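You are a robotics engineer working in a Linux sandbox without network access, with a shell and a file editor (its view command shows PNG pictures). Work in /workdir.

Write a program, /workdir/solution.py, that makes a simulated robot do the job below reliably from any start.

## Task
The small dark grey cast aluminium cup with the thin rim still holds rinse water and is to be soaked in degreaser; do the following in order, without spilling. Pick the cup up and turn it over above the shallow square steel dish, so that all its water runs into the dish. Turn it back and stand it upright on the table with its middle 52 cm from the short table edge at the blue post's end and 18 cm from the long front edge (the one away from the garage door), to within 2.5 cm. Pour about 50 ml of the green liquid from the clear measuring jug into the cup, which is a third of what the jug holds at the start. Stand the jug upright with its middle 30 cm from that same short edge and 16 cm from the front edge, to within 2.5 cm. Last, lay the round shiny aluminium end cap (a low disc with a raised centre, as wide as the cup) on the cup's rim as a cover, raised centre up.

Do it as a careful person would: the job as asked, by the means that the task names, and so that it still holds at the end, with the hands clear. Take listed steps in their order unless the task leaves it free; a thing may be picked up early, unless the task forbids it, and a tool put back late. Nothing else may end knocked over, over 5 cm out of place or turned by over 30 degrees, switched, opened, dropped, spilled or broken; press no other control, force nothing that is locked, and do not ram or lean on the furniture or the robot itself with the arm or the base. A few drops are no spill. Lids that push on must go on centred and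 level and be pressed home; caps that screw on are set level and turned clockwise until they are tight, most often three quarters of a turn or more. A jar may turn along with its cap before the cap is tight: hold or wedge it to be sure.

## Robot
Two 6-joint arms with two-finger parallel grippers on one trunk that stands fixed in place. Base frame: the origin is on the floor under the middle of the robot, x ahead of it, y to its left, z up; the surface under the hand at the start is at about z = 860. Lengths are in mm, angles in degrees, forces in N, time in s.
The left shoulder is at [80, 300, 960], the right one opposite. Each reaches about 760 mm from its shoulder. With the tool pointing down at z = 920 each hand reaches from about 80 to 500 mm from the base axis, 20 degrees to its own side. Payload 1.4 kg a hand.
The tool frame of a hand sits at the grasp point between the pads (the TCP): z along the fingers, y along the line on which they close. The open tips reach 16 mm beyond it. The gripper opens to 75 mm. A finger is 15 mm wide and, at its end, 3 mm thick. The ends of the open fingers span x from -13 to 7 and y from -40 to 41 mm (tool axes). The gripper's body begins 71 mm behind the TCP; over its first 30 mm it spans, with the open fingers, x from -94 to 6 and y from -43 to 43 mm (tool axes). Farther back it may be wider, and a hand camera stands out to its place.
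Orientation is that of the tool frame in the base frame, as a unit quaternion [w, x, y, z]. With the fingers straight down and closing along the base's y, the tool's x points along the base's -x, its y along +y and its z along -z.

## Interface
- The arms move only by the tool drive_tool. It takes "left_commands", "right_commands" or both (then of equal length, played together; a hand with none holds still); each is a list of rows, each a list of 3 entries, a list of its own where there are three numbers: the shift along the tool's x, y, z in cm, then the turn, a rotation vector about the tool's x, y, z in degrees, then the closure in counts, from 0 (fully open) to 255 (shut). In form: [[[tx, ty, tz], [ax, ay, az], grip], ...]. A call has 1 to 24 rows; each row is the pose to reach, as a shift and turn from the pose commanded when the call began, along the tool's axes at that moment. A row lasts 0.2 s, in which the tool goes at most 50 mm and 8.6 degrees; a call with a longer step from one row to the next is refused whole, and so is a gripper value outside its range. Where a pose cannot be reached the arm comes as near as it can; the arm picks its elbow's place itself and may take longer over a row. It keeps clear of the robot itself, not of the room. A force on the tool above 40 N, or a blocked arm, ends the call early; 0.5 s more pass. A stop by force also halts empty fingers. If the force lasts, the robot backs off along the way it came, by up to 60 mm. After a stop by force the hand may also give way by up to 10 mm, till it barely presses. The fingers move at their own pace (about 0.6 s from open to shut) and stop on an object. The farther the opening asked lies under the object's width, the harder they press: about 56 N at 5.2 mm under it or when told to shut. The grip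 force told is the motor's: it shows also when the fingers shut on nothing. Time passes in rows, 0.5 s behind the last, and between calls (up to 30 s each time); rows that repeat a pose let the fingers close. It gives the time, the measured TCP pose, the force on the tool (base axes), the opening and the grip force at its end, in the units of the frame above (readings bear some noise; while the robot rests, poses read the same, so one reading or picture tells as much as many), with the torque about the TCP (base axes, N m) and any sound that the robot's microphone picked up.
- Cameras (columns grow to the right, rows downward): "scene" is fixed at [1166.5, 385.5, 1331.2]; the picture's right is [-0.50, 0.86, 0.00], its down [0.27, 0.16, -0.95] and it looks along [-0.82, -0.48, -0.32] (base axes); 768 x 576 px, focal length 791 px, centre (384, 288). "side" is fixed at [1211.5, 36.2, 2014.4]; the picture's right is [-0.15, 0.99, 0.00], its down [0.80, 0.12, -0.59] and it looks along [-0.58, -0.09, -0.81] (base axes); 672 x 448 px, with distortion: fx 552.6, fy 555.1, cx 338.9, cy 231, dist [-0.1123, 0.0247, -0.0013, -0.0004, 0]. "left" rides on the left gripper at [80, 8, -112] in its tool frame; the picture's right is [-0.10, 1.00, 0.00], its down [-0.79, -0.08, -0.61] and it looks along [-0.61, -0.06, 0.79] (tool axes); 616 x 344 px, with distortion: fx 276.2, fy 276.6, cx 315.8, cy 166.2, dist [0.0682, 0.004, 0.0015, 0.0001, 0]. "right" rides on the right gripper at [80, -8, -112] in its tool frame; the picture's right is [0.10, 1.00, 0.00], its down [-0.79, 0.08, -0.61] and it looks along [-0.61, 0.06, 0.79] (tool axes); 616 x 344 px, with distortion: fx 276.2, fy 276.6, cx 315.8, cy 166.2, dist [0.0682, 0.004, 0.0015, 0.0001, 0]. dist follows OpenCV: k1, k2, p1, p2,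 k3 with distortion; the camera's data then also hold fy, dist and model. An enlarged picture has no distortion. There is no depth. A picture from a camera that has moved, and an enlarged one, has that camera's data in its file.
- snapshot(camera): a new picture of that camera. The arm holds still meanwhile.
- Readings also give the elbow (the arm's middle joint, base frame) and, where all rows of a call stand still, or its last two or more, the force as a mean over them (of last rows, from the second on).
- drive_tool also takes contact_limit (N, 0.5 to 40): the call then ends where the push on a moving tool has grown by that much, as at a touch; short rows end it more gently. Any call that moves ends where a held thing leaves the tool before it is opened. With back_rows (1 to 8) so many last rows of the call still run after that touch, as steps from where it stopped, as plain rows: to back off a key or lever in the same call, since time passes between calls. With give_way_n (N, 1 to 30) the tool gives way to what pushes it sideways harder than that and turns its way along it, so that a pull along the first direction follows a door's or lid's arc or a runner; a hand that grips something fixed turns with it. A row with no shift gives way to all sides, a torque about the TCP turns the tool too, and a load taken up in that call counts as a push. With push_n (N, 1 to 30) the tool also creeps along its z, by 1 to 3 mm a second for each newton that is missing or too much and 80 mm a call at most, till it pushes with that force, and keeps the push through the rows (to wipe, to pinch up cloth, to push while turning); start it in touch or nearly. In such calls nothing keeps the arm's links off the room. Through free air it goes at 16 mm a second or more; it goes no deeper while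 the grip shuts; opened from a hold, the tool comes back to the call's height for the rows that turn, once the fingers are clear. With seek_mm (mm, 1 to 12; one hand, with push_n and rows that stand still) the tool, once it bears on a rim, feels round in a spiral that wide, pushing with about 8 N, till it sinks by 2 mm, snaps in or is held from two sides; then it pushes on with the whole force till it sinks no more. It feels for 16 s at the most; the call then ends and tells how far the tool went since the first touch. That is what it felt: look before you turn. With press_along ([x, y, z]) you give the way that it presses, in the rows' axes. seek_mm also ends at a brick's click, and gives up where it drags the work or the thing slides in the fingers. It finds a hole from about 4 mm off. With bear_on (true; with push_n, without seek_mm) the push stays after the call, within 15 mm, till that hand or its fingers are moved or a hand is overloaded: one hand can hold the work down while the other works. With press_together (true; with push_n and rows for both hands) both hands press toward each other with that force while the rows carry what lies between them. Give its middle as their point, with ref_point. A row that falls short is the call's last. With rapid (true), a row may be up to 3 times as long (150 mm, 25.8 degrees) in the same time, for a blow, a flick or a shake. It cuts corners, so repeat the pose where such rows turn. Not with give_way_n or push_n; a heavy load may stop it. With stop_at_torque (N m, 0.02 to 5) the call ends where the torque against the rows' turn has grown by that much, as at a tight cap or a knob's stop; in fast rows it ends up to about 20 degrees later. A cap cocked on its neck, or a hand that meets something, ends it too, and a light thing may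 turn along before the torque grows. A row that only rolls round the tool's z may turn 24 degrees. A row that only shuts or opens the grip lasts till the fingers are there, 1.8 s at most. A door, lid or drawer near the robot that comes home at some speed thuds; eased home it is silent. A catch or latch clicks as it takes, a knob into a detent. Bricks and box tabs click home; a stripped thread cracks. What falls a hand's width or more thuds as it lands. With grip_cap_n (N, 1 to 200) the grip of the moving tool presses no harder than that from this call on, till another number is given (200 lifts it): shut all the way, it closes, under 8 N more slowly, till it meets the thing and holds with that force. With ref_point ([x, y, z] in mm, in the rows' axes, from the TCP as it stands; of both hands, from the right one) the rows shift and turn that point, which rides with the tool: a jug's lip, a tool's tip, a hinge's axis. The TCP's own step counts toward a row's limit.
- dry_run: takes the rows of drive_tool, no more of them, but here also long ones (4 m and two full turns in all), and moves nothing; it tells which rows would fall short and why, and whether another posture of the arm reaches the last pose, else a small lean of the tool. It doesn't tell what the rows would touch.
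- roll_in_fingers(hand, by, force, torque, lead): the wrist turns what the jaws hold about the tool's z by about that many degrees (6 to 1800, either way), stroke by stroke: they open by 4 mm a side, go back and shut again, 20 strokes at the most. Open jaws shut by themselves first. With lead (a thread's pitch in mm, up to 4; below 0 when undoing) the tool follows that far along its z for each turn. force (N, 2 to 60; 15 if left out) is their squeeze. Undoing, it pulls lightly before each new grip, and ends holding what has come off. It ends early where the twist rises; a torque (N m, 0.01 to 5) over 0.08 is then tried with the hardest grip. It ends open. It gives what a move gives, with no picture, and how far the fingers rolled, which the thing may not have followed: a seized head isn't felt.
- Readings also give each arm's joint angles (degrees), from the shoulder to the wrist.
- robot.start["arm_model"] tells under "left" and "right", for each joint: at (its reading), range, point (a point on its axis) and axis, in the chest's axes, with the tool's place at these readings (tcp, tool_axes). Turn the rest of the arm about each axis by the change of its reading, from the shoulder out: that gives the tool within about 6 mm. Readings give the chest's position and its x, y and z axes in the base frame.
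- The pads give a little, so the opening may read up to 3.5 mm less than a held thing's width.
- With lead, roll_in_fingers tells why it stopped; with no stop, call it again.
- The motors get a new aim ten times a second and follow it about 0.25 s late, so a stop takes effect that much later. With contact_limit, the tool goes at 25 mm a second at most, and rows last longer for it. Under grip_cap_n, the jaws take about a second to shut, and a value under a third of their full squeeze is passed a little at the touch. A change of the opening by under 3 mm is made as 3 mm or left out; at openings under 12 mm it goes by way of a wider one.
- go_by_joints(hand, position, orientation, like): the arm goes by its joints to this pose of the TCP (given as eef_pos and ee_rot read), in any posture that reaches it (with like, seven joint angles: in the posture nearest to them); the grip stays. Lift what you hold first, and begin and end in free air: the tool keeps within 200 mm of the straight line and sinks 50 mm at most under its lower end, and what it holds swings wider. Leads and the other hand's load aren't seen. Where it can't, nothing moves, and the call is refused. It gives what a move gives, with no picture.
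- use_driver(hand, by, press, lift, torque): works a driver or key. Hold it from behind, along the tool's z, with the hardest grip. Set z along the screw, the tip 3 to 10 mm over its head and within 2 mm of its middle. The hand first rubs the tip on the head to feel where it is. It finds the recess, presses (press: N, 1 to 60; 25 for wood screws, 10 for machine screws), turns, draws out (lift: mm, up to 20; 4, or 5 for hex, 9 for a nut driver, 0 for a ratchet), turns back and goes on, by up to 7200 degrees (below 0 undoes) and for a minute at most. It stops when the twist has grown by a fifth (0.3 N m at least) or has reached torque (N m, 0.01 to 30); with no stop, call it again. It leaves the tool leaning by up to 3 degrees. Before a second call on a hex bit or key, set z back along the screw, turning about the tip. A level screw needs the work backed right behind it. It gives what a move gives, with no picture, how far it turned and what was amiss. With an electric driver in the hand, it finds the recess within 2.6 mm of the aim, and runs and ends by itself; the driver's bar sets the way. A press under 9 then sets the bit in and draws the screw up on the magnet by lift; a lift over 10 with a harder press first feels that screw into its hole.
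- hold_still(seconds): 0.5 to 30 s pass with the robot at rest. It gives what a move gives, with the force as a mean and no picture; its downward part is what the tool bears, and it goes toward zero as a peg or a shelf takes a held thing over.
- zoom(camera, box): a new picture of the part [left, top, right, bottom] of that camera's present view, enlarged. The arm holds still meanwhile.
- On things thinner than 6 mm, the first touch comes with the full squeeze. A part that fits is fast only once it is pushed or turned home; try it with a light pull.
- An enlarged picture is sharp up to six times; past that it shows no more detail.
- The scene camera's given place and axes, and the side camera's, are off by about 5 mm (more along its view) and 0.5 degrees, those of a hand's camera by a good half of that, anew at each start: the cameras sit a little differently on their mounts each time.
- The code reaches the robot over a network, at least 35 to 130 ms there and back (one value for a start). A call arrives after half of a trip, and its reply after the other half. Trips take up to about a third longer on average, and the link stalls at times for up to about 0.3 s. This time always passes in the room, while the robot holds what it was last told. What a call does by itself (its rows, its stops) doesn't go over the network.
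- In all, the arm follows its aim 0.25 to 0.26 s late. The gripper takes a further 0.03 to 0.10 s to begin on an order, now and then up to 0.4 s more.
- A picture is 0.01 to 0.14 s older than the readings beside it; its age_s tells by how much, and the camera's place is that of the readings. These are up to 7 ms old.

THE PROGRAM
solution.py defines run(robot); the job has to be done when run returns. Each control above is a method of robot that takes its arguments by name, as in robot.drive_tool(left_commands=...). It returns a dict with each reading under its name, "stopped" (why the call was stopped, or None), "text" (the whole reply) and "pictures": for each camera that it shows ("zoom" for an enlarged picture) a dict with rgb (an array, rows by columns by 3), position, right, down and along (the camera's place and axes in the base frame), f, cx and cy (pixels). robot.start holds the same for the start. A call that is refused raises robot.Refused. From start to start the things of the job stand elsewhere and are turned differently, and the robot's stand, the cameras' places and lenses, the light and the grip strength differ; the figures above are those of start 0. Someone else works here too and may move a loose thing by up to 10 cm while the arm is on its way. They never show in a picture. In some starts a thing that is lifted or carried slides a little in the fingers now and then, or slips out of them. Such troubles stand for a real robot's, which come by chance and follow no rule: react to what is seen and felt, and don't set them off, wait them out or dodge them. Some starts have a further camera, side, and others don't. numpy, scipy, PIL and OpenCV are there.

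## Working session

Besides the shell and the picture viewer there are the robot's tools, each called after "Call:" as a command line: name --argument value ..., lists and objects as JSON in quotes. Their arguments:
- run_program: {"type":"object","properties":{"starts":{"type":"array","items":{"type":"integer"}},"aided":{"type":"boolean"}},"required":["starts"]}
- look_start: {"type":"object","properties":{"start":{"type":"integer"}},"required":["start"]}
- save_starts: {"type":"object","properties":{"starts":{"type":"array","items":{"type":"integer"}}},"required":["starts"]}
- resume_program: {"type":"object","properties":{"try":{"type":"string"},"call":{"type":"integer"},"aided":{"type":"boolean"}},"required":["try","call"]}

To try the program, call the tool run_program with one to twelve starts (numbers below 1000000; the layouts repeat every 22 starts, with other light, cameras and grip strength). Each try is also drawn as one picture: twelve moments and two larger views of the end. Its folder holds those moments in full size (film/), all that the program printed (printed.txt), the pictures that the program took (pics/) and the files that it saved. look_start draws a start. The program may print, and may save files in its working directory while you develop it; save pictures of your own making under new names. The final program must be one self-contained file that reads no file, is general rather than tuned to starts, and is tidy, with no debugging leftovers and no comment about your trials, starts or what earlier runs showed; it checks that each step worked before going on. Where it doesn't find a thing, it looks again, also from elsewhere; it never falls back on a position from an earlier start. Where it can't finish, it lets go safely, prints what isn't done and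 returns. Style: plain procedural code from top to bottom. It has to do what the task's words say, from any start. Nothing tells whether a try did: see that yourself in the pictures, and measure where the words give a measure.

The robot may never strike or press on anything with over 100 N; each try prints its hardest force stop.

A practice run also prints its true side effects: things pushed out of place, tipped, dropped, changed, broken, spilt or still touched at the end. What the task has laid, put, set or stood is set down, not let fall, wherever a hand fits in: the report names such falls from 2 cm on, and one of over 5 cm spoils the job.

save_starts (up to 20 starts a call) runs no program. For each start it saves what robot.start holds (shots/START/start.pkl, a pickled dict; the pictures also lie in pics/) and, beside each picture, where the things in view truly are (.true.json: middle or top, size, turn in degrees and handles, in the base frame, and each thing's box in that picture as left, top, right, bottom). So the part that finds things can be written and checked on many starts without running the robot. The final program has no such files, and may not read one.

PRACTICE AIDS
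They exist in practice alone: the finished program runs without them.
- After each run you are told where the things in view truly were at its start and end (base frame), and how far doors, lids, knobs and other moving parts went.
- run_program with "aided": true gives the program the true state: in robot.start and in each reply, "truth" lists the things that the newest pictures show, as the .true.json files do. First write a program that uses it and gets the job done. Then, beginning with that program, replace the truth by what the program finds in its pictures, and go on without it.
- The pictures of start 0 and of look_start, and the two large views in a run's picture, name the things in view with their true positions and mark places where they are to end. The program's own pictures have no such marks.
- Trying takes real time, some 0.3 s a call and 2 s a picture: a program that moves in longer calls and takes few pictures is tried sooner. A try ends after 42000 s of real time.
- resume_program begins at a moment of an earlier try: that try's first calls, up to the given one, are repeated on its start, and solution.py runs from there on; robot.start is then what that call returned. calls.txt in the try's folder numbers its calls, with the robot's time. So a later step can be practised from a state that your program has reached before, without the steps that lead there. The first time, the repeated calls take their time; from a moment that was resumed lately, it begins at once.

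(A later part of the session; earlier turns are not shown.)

View /tmp/a.png

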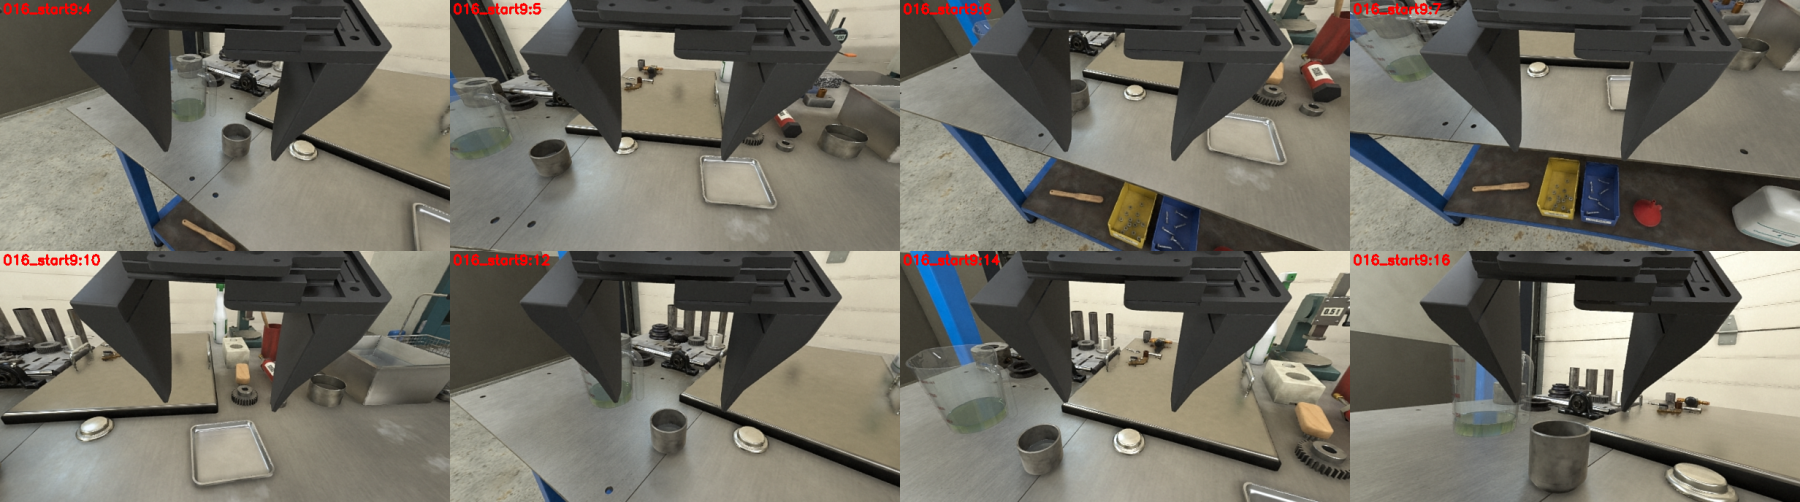

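```bash
cd /workdir/dev; ls; wc -l src/*; cat build.sh; cat src/10_head.py src/20_arm.py
```

```text
aik.py
base.py
build.sh
e1.py
e2.py
e3.py
e4.py
ed.py
geo1.py
geo2.py
geo3.py
geo4.py
geo5.py
hooks.py
manh.py
off.py
ortho.py
piv.py
piv2.py
piv3.py
raw.py
search1.py
search2.py
show.py
sm.py
src
t_all.py
t_cal.py
t_cap.py
t_find.py
t_jl.py
t_jug.py
t_lev.py
t_ortho.py
t_plan.py
t_seat.py
t_sv.py
t_trav.py
t_watch.py
tile.py
vis0.py
x1.py
x2.py
x3.py
x4.py
x5.py
x6.py
x7.py
  170 src/10_head.py
  345 src/20_arm.py
  361 src/30_see.py
  193 src/40_find.py
  169 src/50_hold.py
  111 src/60_pour.py
  204 src/70_job.py
 1553 total
#!/bin/sh
# usage: build.sh [dev tail files...]  -> /workdir/solution.py ; /tmp/lib/sol.py (importable)
cd /workdir/dev; mkdir -p /tmp/lib
cat src/*.py > /tmp/lib/sol.py
cat src/*.py "$@" > /workdir/solution.py
python -m py_compile /workdir/solution.py && echo built $(wc -l < /workdir/solution.py) lines
"""Empty the cup into the dish, stand it at its place, pour degreaser in and cover it.

All seeing is done with the hand cameras, by fitting the outlines of the things to the edges in
the pictures. A Kalman filter learns how far each arm's readings are off from those fits and from
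the room's straight lines. Lengths are in mm and angles in degrees. A pose is (position, axes). A
thing's own frame has its origin in the middle of its foot, and the jug's x points at its spout.
"""
import itertools
from contextlib import suppress

import cv2
import numpy as np
from scipy.ndimage import maximum_filter
from scipy.spatial import KDTree
from scipy.spatial.transform import Rotation

TABLE = 860.0
HANDS = ("left", "right")
OTHER = {"left": "right", "right": "left"}
X, Y, Z = np.eye(3)

# Goals, as distances from the table's front edge and from its short edge.
GOALS = {"cup": (180.0, 520.0), "jug": (160.0, 300.0)}
GOAL_TRIM = {"cup": 5.0, "jug": 12.0}
DOSE_ML = 50.0
ENOUGH_ML = 43.0

# The room that each thing takes up, as upright cylinders: x, y, radius, bottom, top.
SOLIDS = {
    "cup": [(0, 0, 31, 0, 55)],
    "cap": [(0, 0, 31, 0, 16)],
    "dish": [(0, 0, 62, 0, 12)] + [(x, y, 24, 0, 12) for x in (-38, 38) for y in (-38, 38)],
    "jug": [(0, 0, 53, 0, 40), (0, 0, 57, 55, 95), (0, 0, 60, 110, 145), (62, 0, 8, 143, 145),
            (56, 0, 8, 130, 134), (-72, 0, 13, 125, 140), (-92, 0, 12, 30, 140)],
}
HEIGHT = {"cup": 55.0, "cap": 15.0, "dish": 12.0, "jug": 145.0}
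# Balls that cover a finger (y from its pad) and the rest of the hand: x, y, z, radius.
FINGER_BALLS = np.array([(1, 2, 11, 6), (-1, 3, -2, 8), (-2, 4, -16, 9), (-19, 4, -16, 9),
                         (-6, 7, -36, 13), (-36, 7, -36, 13), (-8, 11, -56, 16),
                         (-44, 11, -56, 16), (-79, 11, -60, 16)], float)
BODY_BALLS = np.array([(x, y, -86, 25) for x in (-17, -71) for y in (-26, 26)]
                      + [(80, 0, -112, 20), (40, 0, -128, 18), (-44, 0, -130, 36),
                         (-44, 0, -175, 42), (-100, 0, -166, 36)], float)

# Where the filter keeps its unknowns. Per arm: six joint offsets, the shift of the camera on its
# mount and the shift of the arm's base. Per thing, and for the table's corner: x and y.
SLOTS = {"left": slice(0, 12), "right": slice(12, 24), "cup": slice(24, 26), "cap": slice(26, 28),
         "dish": slice(28, 30), "jug": slice(30, 32), "corner": slice(32, 34)}
ARM_DOUBT = np.array([0.6, 0.7, 0.7, 1.6, 1.6, 1.6, 4, 4, 4, 20, 20, 20])
TIP_DOUBT = 3.0
ARM_DRIFT = np.array([0.08, 0.05, 0.05, 0.15, 0.15, 0.2, 0, 0, 0, 0.4, 0.4, 0.4])
MOST_SLACK = np.array([2.5, 4, 4, 7, 7, 7])
FINGER_BIAS = np.array([-2.9, -1.1, 0.1])

# Views of the table: swing towards the other arm, reach, height and pitch of the hand.
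VIEWS = {"left": [(0, 320, 250, 30), (32, 330, 250, 26), (-15, 220, 200, 8), (10, 210, 200, 8)],
         "right": [(32, 330, 250, 26), (0, 320, 250, 30), (15, 250, 220, 16), (0, 210, 200, 8)]}
MORE_VIEWS = [(-12, 280, 230, 24), (14, 340, 260, 26), (45, 300, 240, 20), (22, 220, 200, 8)]
PARKED = (-15, 220, 210, 10)
WATCHER = {"jug": "left", "dish": "right", "cup": "right", "cap": "right"}
GOOD_FIT = {"cup": 0.45, "cap": 0.42, "dish": 0.38, "jug": 0.27}

# Grips: pitches of the fingers, best first; openings before and during the hold.
PITCHES = {"cup": (52, 55, 58, 48, 44), "cap": (45, 48, 50, 40, 35), "jug": (66, 70, 62)}
WIDE = {"cup": 75, "cap": 75, "jug": 30}
HELD = {"cup": (57, 65), "cap": (57, 65), "jug": (6, 14)}
CARRIER = {"cup": "right", "cap": "right", "jug": "left"}
SEAT_DOUBT = {"cup": (1.2, 1.2, 1.2, 0.6, 2, 0), "cap": (1.2, 1.2, 1.2, 0.6, 2, 0), "jug": (2, 2, 2, 3, 3, 3)}
MOST_SLIDE = {"cup": 10, "cap": 6, "jug": 18}
LOAD_DOUBT = {"cup": 0.4, "cap": 0.2, "jug": 1.0}
CARRY_PACE = 0.5
MOST_LEAN = 14

SPOUT = np.array([70.0, 0, 144])
JUG_SHRINK = np.array([0.987] * 3 + [1] * 3)
SCALE_MARKS = (120.4, 107.0, 93.5, 79.7, 65.2, 50.4, 34.7)
CUP_BORE = 28.0
CUP_FLOOR = 7.0

# The full jug begins to pour at ONSET, and each further degree frees so many ml. A brisk tip
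# from BRINK and back lets a share of that run out.
BRINK = 61.0
ONSET = 67.8
ML_PER_DEGREE = 9.2
SHARE = 0.72

link = {}
arms = {}
belief = {}
headings = {}
progress = {}


class Trouble(Exception):
    """A step has not gone as planned."""


# ---------------------------------------------------------------- geometry

def turn(vector):
    """Rotation matrices from rotation vectors."""
    vector = np.asarray(vector, float)
    matrices = Rotation.from_rotvec(vector.reshape(-1, 3), degrees=True).as_matrix()
    return matrices.reshape(vector.shape + (3,))


def about(axis, angle):
    return turn(np.asarray(angle, float)[..., None] * axis)


def turn_vector(matrix):
    return Rotation.from_matrix(matrix).as_rotvec(degrees=True)


def apply(matrix, vector):
    return (matrix @ np.asarray(vector, float)[..., None])[..., 0]


def length(vector):
    return np.linalg.norm(vector, axis=-1)


def unit(vector):
    return vector / (length(vector)[..., None] + 1e-12)


def level(azimuth):
    """The horizontal unit vector with that azimuth."""
    angle = np.radians(azimuth)
    return np.stack([np.cos(angle), np.sin(angle), 0 * angle], -1)


def azimuth_of(vector):
    return np.degrees(np.arctan2(vector[..., 1], vector[..., 0]))


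def tilt_of(axes):
    return np.degrees(np.arccos(np.clip(axes[..., 2, 2], -1, 1)))


def wrapped(angle):
    return (angle + 180) % 360 - 180


def tool_axes(azimuth, pitch):
    """The fingers point towards the azimuth, raised by pitch from straight down."""
    return about(Z, azimuth) @ about(Y, 180 - np.asarray(pitch, float))


def compose(outer, inner):
    return outer[0] + apply(outer[1], inner[0]), outer[1] @ inner[1]


def inverse(pose):
    back = np.swapaxes(pose[1], -1, -2)
    return -apply(back, pose[0]), back


def shifted(pose, shift):
    return pose[0] + shift, pose[1]


def between(start, end):
    """Closely spaced poses on the straight way from one pose to another."""
    swing = turn_vector(end[1] @ start[1].T)
    count = 2 + int(max(length(end[0] - start[0]) / 8, length(swing) / 3))
    share = np.linspace(0, 1, count)[:, None]
    return start[0] + share * (end[0] - start[0]), turn(share * swing) @ start[1]


# ---------------------------------------------------------------- the arms

def set_up(robot):
    link.update(robot=robot, readings=robot.start)
    headings.clear()
    progress.clear()
    doubt = np.r_[ARM_DOUBT, ARM_DOUBT, np.full(10, 1000.0)]
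    belief.update(mean=np.zeros(len(doubt)), cov=np.diag(doubt ** 2))
    for hand in HANDS:
        model = robot.start["arm_model"][hand]
        used = [0, 1, 3, 4, 5, 6]
        points = np.array(model["point"])[used] + robot.start["chest position"]
        at = np.array(model["at"])[used]
        axes = Rotation.from_matrix(np.array(model["tool_axes"]).T).as_matrix()
        tcp = np.array(model["tcp"]) + robot.start["chest position"]
        wrist = points[5] + axes[:, 2] * ((points[4] - points[5]) @ axes[:, 2])
        outward = np.cross(model["axis"][1], Z)
        forearm = points[3] - points[2]
        picture = robot.start["pictures"][hand]
        arms[hand] = {
            "base": np.r_[points[0, :2], points[1, 2]],
            "offset": (points[1] - points[0]) @ outward,
            "links": (length(points[2] - points[1]), length(forearm), length(wrist - points[3])),
            "bend": np.degrees(np.arctan2(forearm @ outward, forearm[2])) - at[1] - at[2],
            "wrist": axes.T @ (wrist - tcp),
            "range": np.array(model["range"])[used] - np.array([0, 0, 0, 0, 90, 0])[:, None],
            "mount": compose(inverse(read_pose(hand)), camera_pose(picture)),
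            "commanded": read_pose(hand),
            "slack": np.zeros(6),
            "grip": 0,
            "load": None,
            "way": None,
        }
        tip = read_pose(hand)
        rows = np.zeros((3, len(doubt)))
        rows[:, SLOTS[hand]] = (corrected(hand, tip, np.eye(12))[0] - tip[0]).T
        learn(rows, np.zeros(3), TIP_DOUBT ** 2 * np.eye(3))


def read_pose(hand):
    w, x, y, z = link["readings"][hand + "_ee_rot"]
    return np.array(link["readings"][hand + "_eef_pos"]), Rotation.from_quat([x, y, z, w]).as_matrix()


def opening(hand):
    return link["readings"][hand + "_opening"]


def skeleton(hand, joints):
    """The tool's pose, the elbow and the end of the forearm at these joint angles."""
    arm = arms[hand]
    yaw, shoulder, elbow, pitch, swivel, roll = np.moveaxis(joints, -1, 0)
    plane = about(Z, yaw)
    points = [arm["base"] + arm["offset"] * plane[..., 0]]
    leans = (shoulder, shoulder + elbow + arm["bend"], shoulder + elbow + pitch)
    for size, lean in zip(arm["links"], leans):
        points.append(points[-1] + size * (plane @ about(Y, lean))[..., 2])
    axes = plane @ about(Y, leans[2]) @ about(X, -swivel) @ about(Z, roll)
    return (points[3] - axes @ arm["wrist"], axes), points[1], points[2]


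def forward(hand, joints):
    return skeleton(hand, joints)[0]


def backward(hand, pose):
    """Joint angles for a pose of the tool, and by how many degrees they stay inside their range."""
    arm = arms[hand]
    position, axes = pose
    upper, fore, last = arm["links"]
    wrist = position + axes @ arm["wrist"] - arm["base"]
    yaw = azimuth_of(wrist)
    local = about(Z, -yaw) @ axes
    lean = np.arctan2(local[..., 0, 2], local[..., 2, 2]) % (2 * np.pi)
    out = length(wrist[..., :2]) - arm["offset"] - last * np.sin(lean)
    up = wrist[..., 2] - last * np.cos(lean)
    stretch = (out ** 2 + up ** 2 - upper ** 2 - fore ** 2) / (2 * upper * fore)
    fold = np.arccos(np.clip(stretch, -1, 1))
    shoulder = np.arctan2(out, up) - np.arctan2(fore * np.sin(fold), upper + fore * np.cos(fold))
    across = np.cos(lean)[..., None] * local[..., 0, :] - np.sin(lean)[..., None] * local[..., 2, :]
    elbow = fold - np.radians(arm["bend"])
    joints = wrapped(np.degrees(np.stack([
        np.radians(yaw), shoulder, elbow, lean - shoulder - elbow,
        np.arcsin(np.clip(local[..., 1, 2], -1, 1)), np.arctan2(-across[..., 1], across[..., 0])], -1)))
    spare = np.minimum(joints - arm["range"][:, 0], arm["range"][:, 1] - joints).min(-1)
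    return joints, np.minimum(spare, np.where(stretch > 1, 100 * (1 - stretch), np.degrees(fold)) - 10)


def errors_of(hand):
    return belief["mean"][SLOTS[hand]]


def corrected(hand, pose, errors):
    """Where the tool truly is when its pose reads as given."""
    position, axes = forward(hand, backward(hand, pose)[0] + errors[..., :6])
    return position + errors[..., 9:], axes


def joints_for(hand, pose):
    """The joint readings at which the tool truly has this pose, and their spare range."""
    errors = errors_of(hand)
    joints = backward(hand, shifted(pose, -errors[9:]))[0] - errors[:6]
    spare = np.minimum(backward(hand, shifted(pose, -errors[9:]))[1],
                       backward(hand, forward(hand, joints))[1])
    return joints, spare


def true_pose(hand):
    return corrected(hand, read_pose(hand), errors_of(hand))


def aimed_joints(hand):
    return backward(hand, arms[hand]["commanded"])[0] - arms[hand]["slack"]


def aimed_pose(hand):
    return corrected(hand, forward(hand, aimed_joints(hand)), errors_of(hand))


def bearing(hand, point):
    return azimuth_of(point - arms[hand]["base"])


def send(hand, poses, **options):
    """Play commanded poses, one a row. Tells why the call ended early, or gives None."""
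    arm = arms[hand]
    shifts, swings = compose(inverse(arm["commanded"]), poses)
    rows = [[(shift / 10).tolist(), swing.tolist(), arm["grip"]]
            for shift, swing in zip(shifts, turn_vector(swings))]
    link["readings"] = reply = link["robot"].drive_tool(**{hand + "_commands": rows}, **options)
    reason = reply["stopped"] or next((key for key in reply if "out of reach" in key), None)
    arm["commanded"] = read_pose(hand) if reason else (poses[0][-1], poses[1][-1])
    if reason:
        arm["slack"] = np.zeros(6)
    return reason


def play(hand, joints):
    reason = send(hand, forward(hand, joints))
    if reason:
        raise Trouble(f"the {hand} arm stopped: {reason}")


def drive(hand, joints, pace=1.0):
    """Go through a list of joint readings, easing in and out of each call."""
    joints = np.vstack([backward(hand, arms[hand]["commanded"])[0], joints + arms[hand]["slack"]])
    positions, axes = forward(hand, joints)
    swings = length(turn_vector(axes[1:] @ np.swapaxes(axes[:-1], 1, 2)))
    steps = np.maximum(length(np.diff(positions, axis=0)) / 28, swings / 5) / pace + 1e-6
    marks = np.r_[0, np.cumsum(steps)]
    calls = int(np.ceil(marks[-1] / 23))
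    rows = int(np.ceil(marks[-1] / calls)) + 1
    eased = (1 - np.cos(np.pi * np.arange(1, rows + 1) / rows)) / 2
    for call in range(calls):
        wanted = (call + eased) * marks[-1] / calls
        play(hand, np.array([np.interp(wanted, marks, angles) for angles in joints.T]).T)


def take_up_slack(hand, share):
    """Add part of what the joints lag behind their aim to all further commands."""
    lag = aimed_joints(hand) - backward(hand, read_pose(hand))[0]
    arms[hand]["slack"] = np.clip(arms[hand]["slack"] + share * lag, -MOST_SLACK, MOST_SLACK)


def settle(hand, tolerance=1.2):
    """Make up for the sag and friction of the joints."""
    wanted = aimed_joints(hand)
    goal = forward(hand, wanted)
    for _ in range(4):
        position, axes = read_pose(hand)
        if max(length(position - goal[0]), 1.5 * length(turn_vector(axes @ goal[1].T))) < tolerance:
            return
        take_up_slack(hand, 0.8)
        drive(hand, wanted[None], 0.3)


def relax(hand):
    """Go to the same aim without making up for a load."""
    wanted = aimed_joints(hand)
    arms[hand]["slack"] = np.zeros(6)
    drive(hand, wanted[None], 0.1)


def follow(hand, poses, pace=1.0):
    joints, spare = joints_for(hand, poses)
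    if spare.min() < min(0, spare[0] - 1):
        raise Trouble(f"the {hand} arm cannot reach that far")
    drive(hand, joints, pace)


def pitched(hand, pose, most):
    """Poses pitched up round the TCP by as little as gives the joints room, but at most so far."""
    leans = np.arange(0, most, 0.5)
    position = pose[0][..., None, :]
    turned = about(level(bearing(hand, position) - 90), leans) @ pose[1][..., None, :, :]
    best = (np.minimum(joints_for(hand, (position, turned))[1], 6) - 0.1 * leans).argmax(-1)
    return pose[0], np.take_along_axis(turned, best[..., None, None, None], -3)[..., 0, :, :]


def go_straight(hand, pose, pace=1.0):
    follow(hand, pitched(hand, between(aimed_pose(hand), pose), MOST_LEAN), pace)


def set_grip(hand, width, **options):
    """Move the fingers to an opening, with the arm at rest."""
    arms[hand]["grip"] = int(np.clip(round(255 * (1 - width / 75)), 0, 255))
    position, axes = arms[hand]["commanded"]
    send(hand, (np.array([position] * 3), np.array([axes] * 3)), **options)


# ---------------------------------------------------------------- keeping clear

def foot_of(name):
    return np.r_[belief["mean"][SLOTS[name]], TABLE + progress.get(name + " raised", 0)]


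def pose_of(name):
    return foot_of(name), about(Z, headings[name])


def hull_points(name, pose):
    """Points all round a thing that has this pose."""
    points = np.vstack([[x, y, z] + radius * level(np.arange(0.0, 360, 30 if radius > 30 else 90))
                        for x, y, radius, bottom, top in SOLIDS[name] for z in np.linspace(bottom, top, 3)])
    return pose[0][..., None, :] + points @ np.swapaxes(pose[1], -1, -2)


def gap_to_things(centres, radii, skip=()):
    """The least distance from a set of balls to the things on the table."""
    gap = np.full(centres.shape[:-2], 1000.0)
    for name in headings:
        if name in skip or any(arm["load"] and arm["load"][0] == name for arm in arms.values()):
            continue
        for x, y, radius, _, height in SOLIDS[name]:
            middle = foot_of(name) + about(Z, headings[name]) @ [x, y, 0]
            aside = length((centres - middle)[..., :2]) - radius
            above = centres[..., 2] - middle[2] - height
            outside = np.hypot(np.maximum(aside, 0), np.maximum(above, 0))
            gap = np.minimum(gap, (outside + np.minimum(np.maximum(aside, above), 0) - radii).min(-1))
    return gap


def arm_balls(hand, pose, width):
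    """Centres and radii of balls that cover the hand and the forearm."""
    pad = FINGER_BALLS + [0, width / 2, 0, 0]
    balls = np.vstack([pad, pad * [1, -1, 1, 1], BODY_BALLS])
    centres = pose[0][..., None, :] + balls[:, :3] @ np.swapaxes(pose[1], -1, -2)
    _, elbow, end = skeleton(hand, backward(hand, pose)[0])
    forearm = np.stack([end + share * (elbow - end) for share in np.linspace(0, 1, 5)], -2)
    return np.concatenate([centres, forearm], -2), np.r_[balls[:, 3], np.full(5, 43.0)]


def room_taken(hand, poses):
    """One list of the balls that an arm and its load fill at some poses."""
    centres, radii = arm_balls(hand, poses, opening(hand))
    if arms[hand]["load"]:
        name, seat = arms[hand]["load"]
        points = hull_points(name, compose(poses, seat))
        centres, radii = np.concatenate([centres, points], -2), np.r_[radii, np.full(points.shape[-2], 8.0)]
    return centres.reshape(-1, 3), np.resize(radii, centres.size // 3)


def gap_to_balls(centres, radii, others):
    gaps = [KDTree(others[0][others[1] == radius]).query(centres)[0] - radius for radius in set(others[1])]
    return (np.min(gaps, axis=0) - radii).min(-1)


def hand_gap(hand, pose, width, skip=()):
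    """The least distance from the hand and forearm to the table, the things and the other arm."""
    centres, radii = arm_balls(hand, pose, width)
    return np.min([gap_to_things(centres, radii, skip), (centres[..., 2] - radii).min(-1) - TABLE,
                   gap_to_balls(centres, radii, room_taken(OTHER[hand], true_pose(OTHER[hand]))) - 10], axis=0)


def thing_gap(name, pose, skip=()):
    """The least distance from a carried thing to the table and the things on it."""
    points = hull_points(name, pose)
    return np.minimum(gap_to_things(points, 0, skip + (name,)), points[..., 2].min(-1) - TABLE)


def gap_at(hand, pose):
    gap = hand_gap(hand, pose, opening(hand))
    if arms[hand]["load"]:
        name, seat = arms[hand]["load"]
        gap = np.minimum(gap, thing_gap(name, compose(pose, seat)))
    return gap


def joint_line(first, last):
    return np.linspace(first, last, 2 + int(np.abs(last - first).max() / 1.5))


def ways_between(hand, start, goal):
    """Lists of joint readings that lead to a pose: ever higher ways, then detours near the robot."""
    (first, spare), (last, last_spare) = joints_for(hand, start), joints_for(hand, goal)
    for lift in (0, 25, 50, 80, 120, 160, 200):
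        top = min(start[0][2], goal[0][2]) + lift
        corners = [shifted(pose, Z * max(0, top - pose[0][2])) for pose in (start, goal)]
        legs = [joints_for(hand, pitched(hand, between(a, b), MOST_LEAN))
                for a, b in zip([start] + corners, corners + [goal])]
        if not arms[hand]["load"]:
            legs[1] = joint_line(legs[0][0][-1], legs[2][0][0]), legs[2][1][:1]
        if np.concatenate([leg[1] for leg in legs]).min() >= min(0, spare - 1):
            yield np.vstack([leg[0] for leg in legs])
    if last_spare > 0 and not arms[hand]["load"]:
        views = itertools.product(range(-20, 41, 15), (200, 280, 360), (200, 270, 340), (10, 30, 50))
        stops = [joints_for(hand, polar_pose(hand, *view))[0] for view in views]
        for stop in sorted(stops, key=lambda stop: length(stop - first) + length(stop - last)):
            yield np.vstack([joint_line(first, stop), joint_line(stop, last)])


def travel(hand, goal, pace=1.0):
    """Go to a pose on the first way that keeps clear of everything known."""
    start, goal, best = aimed_pose(hand), pitched(hand, goal, MOST_LEAN), (-14, None)
    for joints in ways_between(hand, start, goal):
        poses = corrected(hand, forward(hand, joints), errors_of(hand))
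        gap = gap_at(hand, poses)
        needed = np.minimum(gap[0] + 0.3 * length(poses[0] - start[0]),
                            gap[-1] + 0.3 * length(poses[0] - goal[0]))
        surplus = (gap - np.minimum(needed, 22)).min()
        if surplus > best[0]:
            best = surplus, joints
        if surplus > -2:
            break
    if best[1] is None:
        raise Trouble(f"the {hand} arm has no clear way")
    drive(hand, best[1], pace)


def park(hand):
    travel(hand, polar_pose(hand, *PARKED))


def rise(hand):
    """Lift the hand straight up, to well above the things."""
    start = aimed_pose(hand)
    if start[0][2] < TABLE + 180:
        follow(hand, pitched(hand, between(start, shifted(start, (TABLE + 190 - start[0][2]) * Z)), 60))


def polar_pose(hand, inward, reach, height, pitch):
    """A pose straight out from the shoulder, swung inwards."""
    azimuth = -inward if hand == "left" else inward
    position = arms[hand]["base"] * [1, 1, 0] + reach * level(float(azimuth)) + (TABLE + height) * Z
    return pitched(hand, (position, tool_axes(azimuth, pitch)), 40)
```

```bash
cd /workdir/dev; cat src/30_see.py
```

```text
# ---------------------------------------------------------------- pictures

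def camera_pose(picture):
    axes = np.array([picture["right"], picture["down"], picture["along"]]).T
    return np.array(picture["position"], float), Rotation.from_matrix(axes).as_matrix()


def eye_pose(shot, errors=None):
    """The camera's true pose when the picture was taken."""
    errors = errors_of(shot["hand"]) if errors is None else errors
    mount = shifted(arms[shot["hand"]]["mount"], errors[..., 6:9])
    return compose(corrected(shot["hand"], shot["tool"], errors), mount)


def pixels(shot, points):
    """Where points given in the camera's frame show in the picture."""
    depth = np.maximum(points[..., 2], 1)
    x, y = points[..., 0] / depth, points[..., 1] / depth
    if "dist" in shot:
        k1, k2, p1, p2, k3 = shot["dist"]
        r2 = np.minimum(x * x + y * y, 4)
        gain = 1 + r2 * (k1 + r2 * (k2 + r2 * k3))
        x, y = (x * gain + 2 * p1 * x * y + p2 * (r2 + 2 * x * x),
                y * gain + 2 * p2 * x * y + p1 * (r2 + 2 * y * y))
    return np.stack([shot["cx"] + shot["f"] * x, shot["cy"] + shot.get("fy", shot["f"]) * y], -1)


def project(shot, points):
    position, axes = eye_pose(shot)
    return pixels(shot, (points - position) @ axes)


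def rays(shot, places):
    """Unit vectors, in the camera's frame, through places in the picture."""
    flat = (places - [shot["cx"], shot["cy"]]) / [shot["f"], shot.get("fy", shot["f"])]
    if "dist" in shot:
        flat = cv2.undistortPoints(flat[:, None], np.eye(3), np.asarray(shot["dist"], float))[:, 0]
    return unit(np.c_[flat, np.ones(len(flat))])


def sample(image, places):
    """An image's values at many places; zero outside it."""
    flat = np.clip(places - 0.5, -9, 9000).astype(np.float32).reshape(-1, places.shape[-2], 2)
    values = cv2.remap(image, flat[..., 0], flat[..., 1], cv2.INTER_LINEAR)
    return values.reshape(places.shape[:-1] + image.shape[2:])


def open_view(shot):
    """A mask that is 1 where neither hand hides the view."""
    position, axes = shifted(arms[shot["hand"]]["mount"], errors_of(shot["hand"])[6:9])
    pad = shot["opening"] / 2
    profile = [(16, -6, 4), (-15, -27, 9), (-36, -48, 16), (-58, -94, 27), (-72, -94, 27)]
    blocks = [[(x, y, z) for x in (-94, 12) for y in (-50, 50) for z in (-58, -100)]]
    for side in (-1, 1):
        for pair in zip(profile, profile[1:]):
            blocks.append([(x, side * y, z) for z, back, thick in pair
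                           for x in (back, 8) for y in (pad, pad + thick)])
    mask = np.ones(shot["rgb"].shape[:2], np.uint8)
    for block in blocks:
        corners = pixels(shot, (np.array(block, float) - position) @ axes)
        cv2.fillConvexPoly(mask, cv2.convexHull(corners.astype(np.int32)), 0)
    position, axes = eye_pose(shot)
    for centre, radius in zip((shot["other arm"][0] - position) @ axes, shot["other arm"][1]):
        if centre[2] > 0.5 * length(centre):
            place = np.clip(pixels(shot, centre), -9000, 9000).astype(int).tolist()
            cv2.circle(mask, place, int(radius * shot["f"] / centre[2]), 0, -1)
    for points in shot.get("screens", ()):
        cv2.fillConvexPoly(mask, cv2.convexHull(project(shot, points).astype(np.int32)), 0)
    size = 2 * int(shot["f"] / 90) + 1
    return cv2.erode(mask, np.ones((size, size), np.uint8)).astype(np.float32)


def shoot(hand, box=None):
    """A new picture from a hand camera, or an enlarged part of one."""
    if box is None:
        picture = link["robot"].snapshot(camera=hand)["pictures"][hand]
    else:
        picture = link["robot"].zoom(camera=hand, box=box)["pictures"]["zoom"]
    tool = compose(camera_pose(picture), inverse(arms[hand]["mount"]))
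    other = arm_balls(OTHER[hand], true_pose(OTHER[hand]), opening(OTHER[hand]))
    return {**picture, "hand": hand, "tool": tool, "opening": opening(hand), "other arm": other, "fields": {}}


def enlarge(shot, points, margin):
    """An enlarged picture of some points, or the picture itself if they are out of view."""
    places, size = project(shot, points), shot["rgb"].shape[1::-1]
    extra = margin * shot["f"] / length(points.mean(0) - eye_pose(shot)[0])
    low, high = np.clip(places.min(0) - extra, 0, size), np.clip(places.max(0) + extra, 0, size)
    if (high - low).min() < 20:
        return shot
    return shoot(shot["hand"], [int(value) for value in (*low, *high)])


def edge_field(shot, blur, masked=True):
    """Per pixel: the doubled direction of the edge times its strength, the strength, the mask."""
    if (blur, masked) not in shot["fields"]:
        image = cv2.GaussianBlur(np.log(shot["rgb"].astype(np.float32) + 30), (0, 0), blur)
        gx, gy = cv2.Sobel(image, -1, 1, 0) * blur / 8, cv2.Sobel(image, -1, 0, 1) * blur / 8
        a, b = (gx * gx - gy * gy).mean(2), 2 * (gx * gy).mean(2)
        power = np.hypot(a, b) + 1e-12
        mask = open_view(shot) if masked else np.ones_like(power)
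        strength = mask * np.sqrt(power) / (np.sqrt(power) + 0.012) * power / (power + 9e-6)
        field = np.dstack([strength * a / power, strength * b / power, strength, mask])
        shot["fields"][blur, masked] = field.astype(np.float32)
    return shot["fields"][blur, masked]


def support(shot, outline, pose, blur, masked=True):
    """How well an outline lies on edges, at poses in the camera's frame; also how much is in view."""
    turned = np.swapaxes(pose[1], -1, -2)
    points = pose[0][..., None, :] + outline[:, :3] @ turned
    places = pixels(shot, points)
    along = unit(pixels(shot, points + outline[:, 3:] @ turned) - places)
    a, b, strength, seen = np.moveaxis(sample(edge_field(shot, blur, masked), places), -1, 0)
    u, v = along[..., 0], along[..., 1]
    agreement = np.maximum(-(a * (u * u - v * v) + 2 * b * u * v) / (strength + 1e-6), 0)
    return (strength * (agreement ** 4 - 0.19) / 0.81).mean(-1), seen.mean(-1)


def maximise(score, doubt, tries, rounds=12):
    """Cross-entropy search round zero. The score is told whether the search is still coarse."""
    random = np.random.default_rng(0)
    centre = best = np.zeros(len(doubt))
    spread = np.diag(np.asarray(doubt, float) ** 2)
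    for step in range(rounds):
        samples = random.multivariate_normal(centre, spread, tries, method="eigh", check_valid="ignore")
        samples[0] = best
        elite = samples[np.argsort(-score(samples, centre, step < rounds // 3))[:max(12, tries // 14)]]
        best, centre = elite[0], elite[:4].mean(0)
        spread = 0.2 * spread + 0.8 * (elite - centre).T @ (elite - centre) / len(elite)
    return best


def fit(shot, shape, pose, doubt, tries=1000, masked=True, pivot=(0, 0, 0)):
    """Fit an outline near a pose, with so much doubt in its shift (base axes) and turn (own axes).

    Gives the pose, the support of the part in view and the share that is in view.
    """
    eye = eye_pose(shot)
    fine = 1.2 if shot["f"] > 400 else 0.8

    def moved(change):
        axes = pose[1] @ turn(change[..., 3:])
        return pose[0] + change[..., :3] + (pose[1] - axes) @ pivot, axes

    def judge(change, centre, blur):
        outline = shape(compose(inverse(moved(centre)), eye)[0])
        total, seen = support(shot, outline, compose(inverse(eye), moved(change)), blur, masked)
        return total / (seen + 0.05) * 1.05, seen

    def score(change, centre, coarse):
        value, seen = judge(change, centre, 2.5 * fine if coarse else fine)
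        return value * np.sqrt(seen) - 0.004 * ((change / np.maximum(doubt, 1e-6)) ** 2).sum(-1)

    best = maximise(score, doubt, tries)
    value, seen = judge(best[None], best, fine)
    return moved(best), value[0], seen[0]


# ---------------------------------------------------------------- outlines
# An outline is a list of points with their tangents, as seen from an eye in the thing's frame.

def curve(points):
    return np.c_[points, unit(np.gradient(points, axis=0))]


def stroke(start, end, count):
    return curve(np.linspace(start, end, count))


def ring(eye, radius, height, count, first=-180, last=180):
    """Part of a level circle; its angles count from the side that faces the eye."""
    angles = azimuth_of(eye) + first + (np.arange(count) + 0.5) * (last - first) / count
    return np.c_[radius * level(angles) + height * Z, level(angles + 90)]


def flanks(eye, low, high, count):
    """The two side lines of a cone between two (radius, height) pairs."""
    radius = low[0] + (high[0] - low[0]) * (eye[2] - low[1]) / (high[1] - low[1])
    half = np.degrees(np.arccos(np.clip(radius / length(eye[:2]), -1, 1)))
    sides = level(azimuth_of(eye) + np.array([half, -half]))
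    return np.vstack([stroke(low[0] * s + low[1] * Z, high[0] * s + high[1] * Z, count) for s in sides])


def cup_outline(eye):
    elevation = np.degrees(np.arctan2(eye[2] - 5, length(eye[:2])))
    lean = np.radians(np.clip(elevation, 0, 90))
    heel = (31, 10) if 7 * np.sin(lean) > 10 * np.cos(lean) else (24, 0.3)
    sides = [flanks(eye, (31, 12), (31, 54), 12), ring(eye, *heel, 10, -55, 55)]
    if eye[2] < 60:
        return np.vstack(sides + [ring(eye, 31, 54.7, 22, -75, 75)])
    return np.vstack(sides + [ring(eye, 31, 54.7, 36), ring(eye, 28, 55, 36)])


def rounded_edge(eye, radius, height, bend, count, first, last):
    """The outer contour of a level ring that has that outer radius and a round section."""
    outward = level(azimuth_of(eye) + np.linspace(first, last, count))
    out, up = outward @ eye - (radius - bend), eye[2] - height
    slope = (np.arctan2(up, out) - np.arccos(np.minimum(bend / np.hypot(out, up), 1)))[:, None]
    return curve((radius - bend + bend * np.cos(slope)) * outward + (height + bend * np.sin(slope)) * Z)


def cap_outline(eye):
    return np.vstack([rounded_edge(eye, 31, 4, 3.8, 44, -112, 112), rounded_edge(eye, 22.3, 13.4, 1.8, 26, 85, 275),
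                      ring(eye, 23, 8.2, 20, -85, 85), flanks(eye, (22.3, 9.5), (22.3, 12), 3)])


def dish_outline(eye):
    side = np.vstack([stroke([59, -46, 12], [59, 46, 12], 14),
                      curve([47, 47, 12] + 12 * level(np.array([20.0, 45, 70])))])
    return np.vstack([np.c_[side[:, :3] @ quarter, side[:, 3:] @ quarter]
                      for quarter in about(Z, [0, 90, 180, 270])])


def handle_outline(eye):
    bend = np.radians(np.linspace(15, 90, 6))
    spine = curve(np.vstack([np.linspace([-93.7, 0, 36], [-96.8, 0, 113], 16),
                             np.c_[-76.8 - 20 * np.cos(bend), 0 * bend, 113 + 20 * np.sin(bend)],
                             [[-66, 0, 133]]]))
    normal = np.cross(spine[:, 3:], spine[:, :3] - eye)
    flat = np.cross(spine[:, 3:], Y)
    u, v = 5.6 * (normal * flat).sum(1)[:, None], 11 * normal[:, 1:2]
    side = np.c_[(5.6 * u * flat + 11 * v * Y) / np.hypot(u, v), 0 * flat]
    return np.vstack([spine + side, spine - side])


def jug_outline(eye):
    angles = np.arange(-180.0, 180, 6)
    rim = curve((59.6 + 10.5 * np.exp(-(angles / 20) ** 2))[:, None] * level(angles) + 145 * Z)
    marks = [curve((50.6 + 0.0685 * z) * level(np.linspace(70, 84 - 8 * (step % 2), 3 - step % 2)) + (z + side) * Z)
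             for step, z in enumerate(SCALE_MARKS) for side in (-0.9, 0.9)]
    walls = [flanks(eye, (50.9, 5), (57.75, 105), 20), flanks(eye, (48.5, 5), (55.35, 105), 10),
             ring(eye, 50.6, 0.5, 20, -80, 80), ring(eye, 48.6, 3.6, 12, -75, 75)]
    return JUG_SHRINK * np.vstack(marks + walls + [rim, handle_outline(eye)])


def finger_outline(eye):
    lines = [((7, 40.9, 14), (7.1, 45.6, -12), 10), ((-4.4, 37.5, 14), (-31.6, 37.5, -22), 10),
             ((5.5, 37.5, 16), (-3.4, 37.5, 16), 4), ((7, 38.5, 16), (7, 40.5, 16), 3)]
    return np.vstack([stroke(np.multiply(start, [1, side, 1]), np.multiply(end, [1, side, 1]), count)
                      for start, end, count in lines for side in (-1, 1)])


OUTLINES = {"cup": cup_outline, "cap": cap_outline, "dish": dish_outline, "jug": jug_outline}


# ---------------------------------------------------------------- learning the arms' errors

def learn(rows, surprise, noise):
    """Kalman update: rows @ (change of the unknowns) = surprise, with that noise covariance."""
    cov = belief["cov"]
    gain = cov @ rows.T @ np.linalg.inv(rows @ cov @ rows.T + noise)
    cov = cov - gain @ rows @ cov
    belief.update(mean=belief["mean"] + gain @ surprise, cov=(cov + cov.T) / 2)


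def loosen(hand, doubt):
    belief["cov"][SLOTS[hand], SLOTS[hand]] += np.diag(np.asarray(doubt, float) ** 2)


def sensitivity(shot, point):
    """How a point that rides with the camera shifts, and the camera turns, with each unknown."""
    errors = errors_of(shot["hand"])
    eye, nudged = eye_pose(shot), eye_pose(shot, errors + 0.1 * np.eye(12))
    rows = np.zeros((6, len(belief["mean"])))
    rows[:3, SLOTS[shot["hand"]]] = (nudged[0] + nudged[1] @ (eye[1].T @ (point - eye[0])) - point).T
    rows[3:, SLOTS[shot["hand"]]] = turn_vector(nudged[1] @ eye[1].T).T
    return rows[:3] / 0.1, rows[3:] / 0.1


def straight_lines(shot):
    """Per straight edge in view: the normal of its plane of sight, its middle ray, its length."""
    grey = cv2.cvtColor(shot["rgb"], cv2.COLOR_RGB2GRAY)
    found = cv2.createLineSegmentDetector(cv2.LSD_REFINE_STD, 0.8).detect(grey)[0]
    ends = np.zeros((0, 2, 2)) if found is None else found.reshape(-1, 2, 2).astype(float) + 0.5
    sizes = length(ends[:, 1] - ends[:, 0])
    if (sizes > 15).sum() < 4:
        return np.zeros((0, 3)), np.zeros((0, 3)), np.zeros(0)
    kept = (sizes > 15) & (sample(open_view(shot), ends.mean(1)) > 0.5)
    first, second = rays(shot, ends[:, 0])[kept], rays(shot, ends[:, 1])[kept]
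    return unit(np.cross(first, second)), unit(first + second), sizes[kept]


def line_doubt(sizes):
    return np.hypot(np.radians(0.25), 0.5 / sizes * np.sqrt(20 / sizes))


def square_up_roughly(shots):
    """Find the turn of the camera that makes most lines in like views run along the room's axes."""
    steps = np.arange(-7, 7.1, 0.7)
    swings = np.stack(np.meshgrid(steps, steps, steps), -1).reshape(-1, 3)
    votes = -((swings / 3) ** 2).sum(1)
    for shot in shots:
        normals, _, sizes = straight_lines(shot)
        tool = corrected(shot["hand"], shot["tool"], errors_of(shot["hand"]))[1]
        miss = np.abs(tool @ turn(swings) @ tool.T @ eye_pose(shot)[1] @ normals.T).min(1)
        votes += np.exp(-0.5 * (miss / np.hypot(line_doubt(sizes), 0.01)) ** 2) @ np.sqrt(sizes)
    learn(sensitivity(shots[-1], shots[-1]["tool"][0])[1], tool @ swings[votes.argmax()], 0.4 * np.eye(3))


def square_up(shot):
    """Refine the arm's errors from the lines that run along the room's axes."""
    loosen(shot["hand"], ARM_DRIFT)
    normals, middles, sizes = straight_lines(shot)
    axes = eye_pose(shot)[1]
    rows = sensitivity(shot, shot["tool"][0])[1]
    prior = np.linalg.inv(rows @ belief["cov"] @ rows.T + 0.1 * np.eye(3))
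    swing = np.zeros(3)
    for width in (5, 4, 3, 2, 2, 1.5, 1.5, 1.5):
        turned = (turn(swing) @ axes).T
        nearest = np.eye(3)[np.abs(normals @ turned).argmin(1)]
        miss = (normals @ turned * nearest).sum(1)
        doubt = line_doubt(sizes) * np.sqrt(1 - np.minimum((middles @ turned * nearest).sum(1) ** 2, 0.8))
        weight = 1 / doubt ** 2 / (1 + (miss / (width * doubt)) ** 2) ** 2
        slope = np.radians(np.cross(normals @ turned, nearest))
        evidence = (slope.T * weight) @ slope
        pull = (slope.T * weight) @ (slope @ swing - miss)
        swing = np.linalg.solve(evidence + prior, pull)
    noise = np.linalg.inv(evidence + 1e-3 * np.eye(3))
    learn(rows, noise @ pull, 2 * noise + 0.02 * np.eye(3))


def look(hand):
    shot = shoot(hand)
    square_up(shot)
    return shot


def learn_mount(shots):
    """Find where the camera sits on its mount from where the open fingers show."""
    hand = shots[0]["hand"]
    steady = np.median([shot["rgb"] for shot in shots], axis=0).astype(np.uint8)
    shot = dict(shots[0], rgb=steady, fields={})
    tool = corrected(hand, shot["tool"], errors_of(hand))
    expected = shifted(tool, tool[1] @ FINGER_BIAS)
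    pose, quality, _ = fit(shot, finger_outline, expected, [4, 4, 4, 0, 0, 0], 1500, masked=False)
    if quality > 0.5:
        rows = np.zeros((3, len(belief["mean"])))
        rows[:, SLOTS[hand]] = np.eye(12)[6:9]
        learn(rows, tool[1].T @ (expected[0] - pose[0]), np.eye(3))


def forget(name, foot):
    """Start a thing's place anew: it is about there, but not tied to anything else."""
    slot = SLOTS[name]
    belief["cov"][slot, :] = belief["cov"][:, slot] = 0
    belief["cov"][slot, slot] = 100.0 ** 2 * np.eye(2)
    belief["mean"][slot] = foot[:2]


def learn_place(name, shot, pose):
    """Take in a sighting of a thing that stands on the table."""
    sight = pose[0] - eye_pose(shot)[0]
    noise = (0.3 + 0.004 * length(sight)) ** 2 * np.eye(3) + 0.012 ** 2 * np.outer(sight, sight)
    rows = sensitivity(shot, pose[0])[0]
    rows[:2, SLOTS[name]] = -np.eye(2)
    surprise = foot_of(name) - pose[0]
    if name not in headings or surprise @ np.linalg.solve(rows @ belief["cov"] @ rows.T + noise, surprise) > 16:
        forget(name, pose[0])
    learn(rows, foot_of(name) - pose[0], noise)
    headings[name] = azimuth_of(pose[1][:, 0])
```

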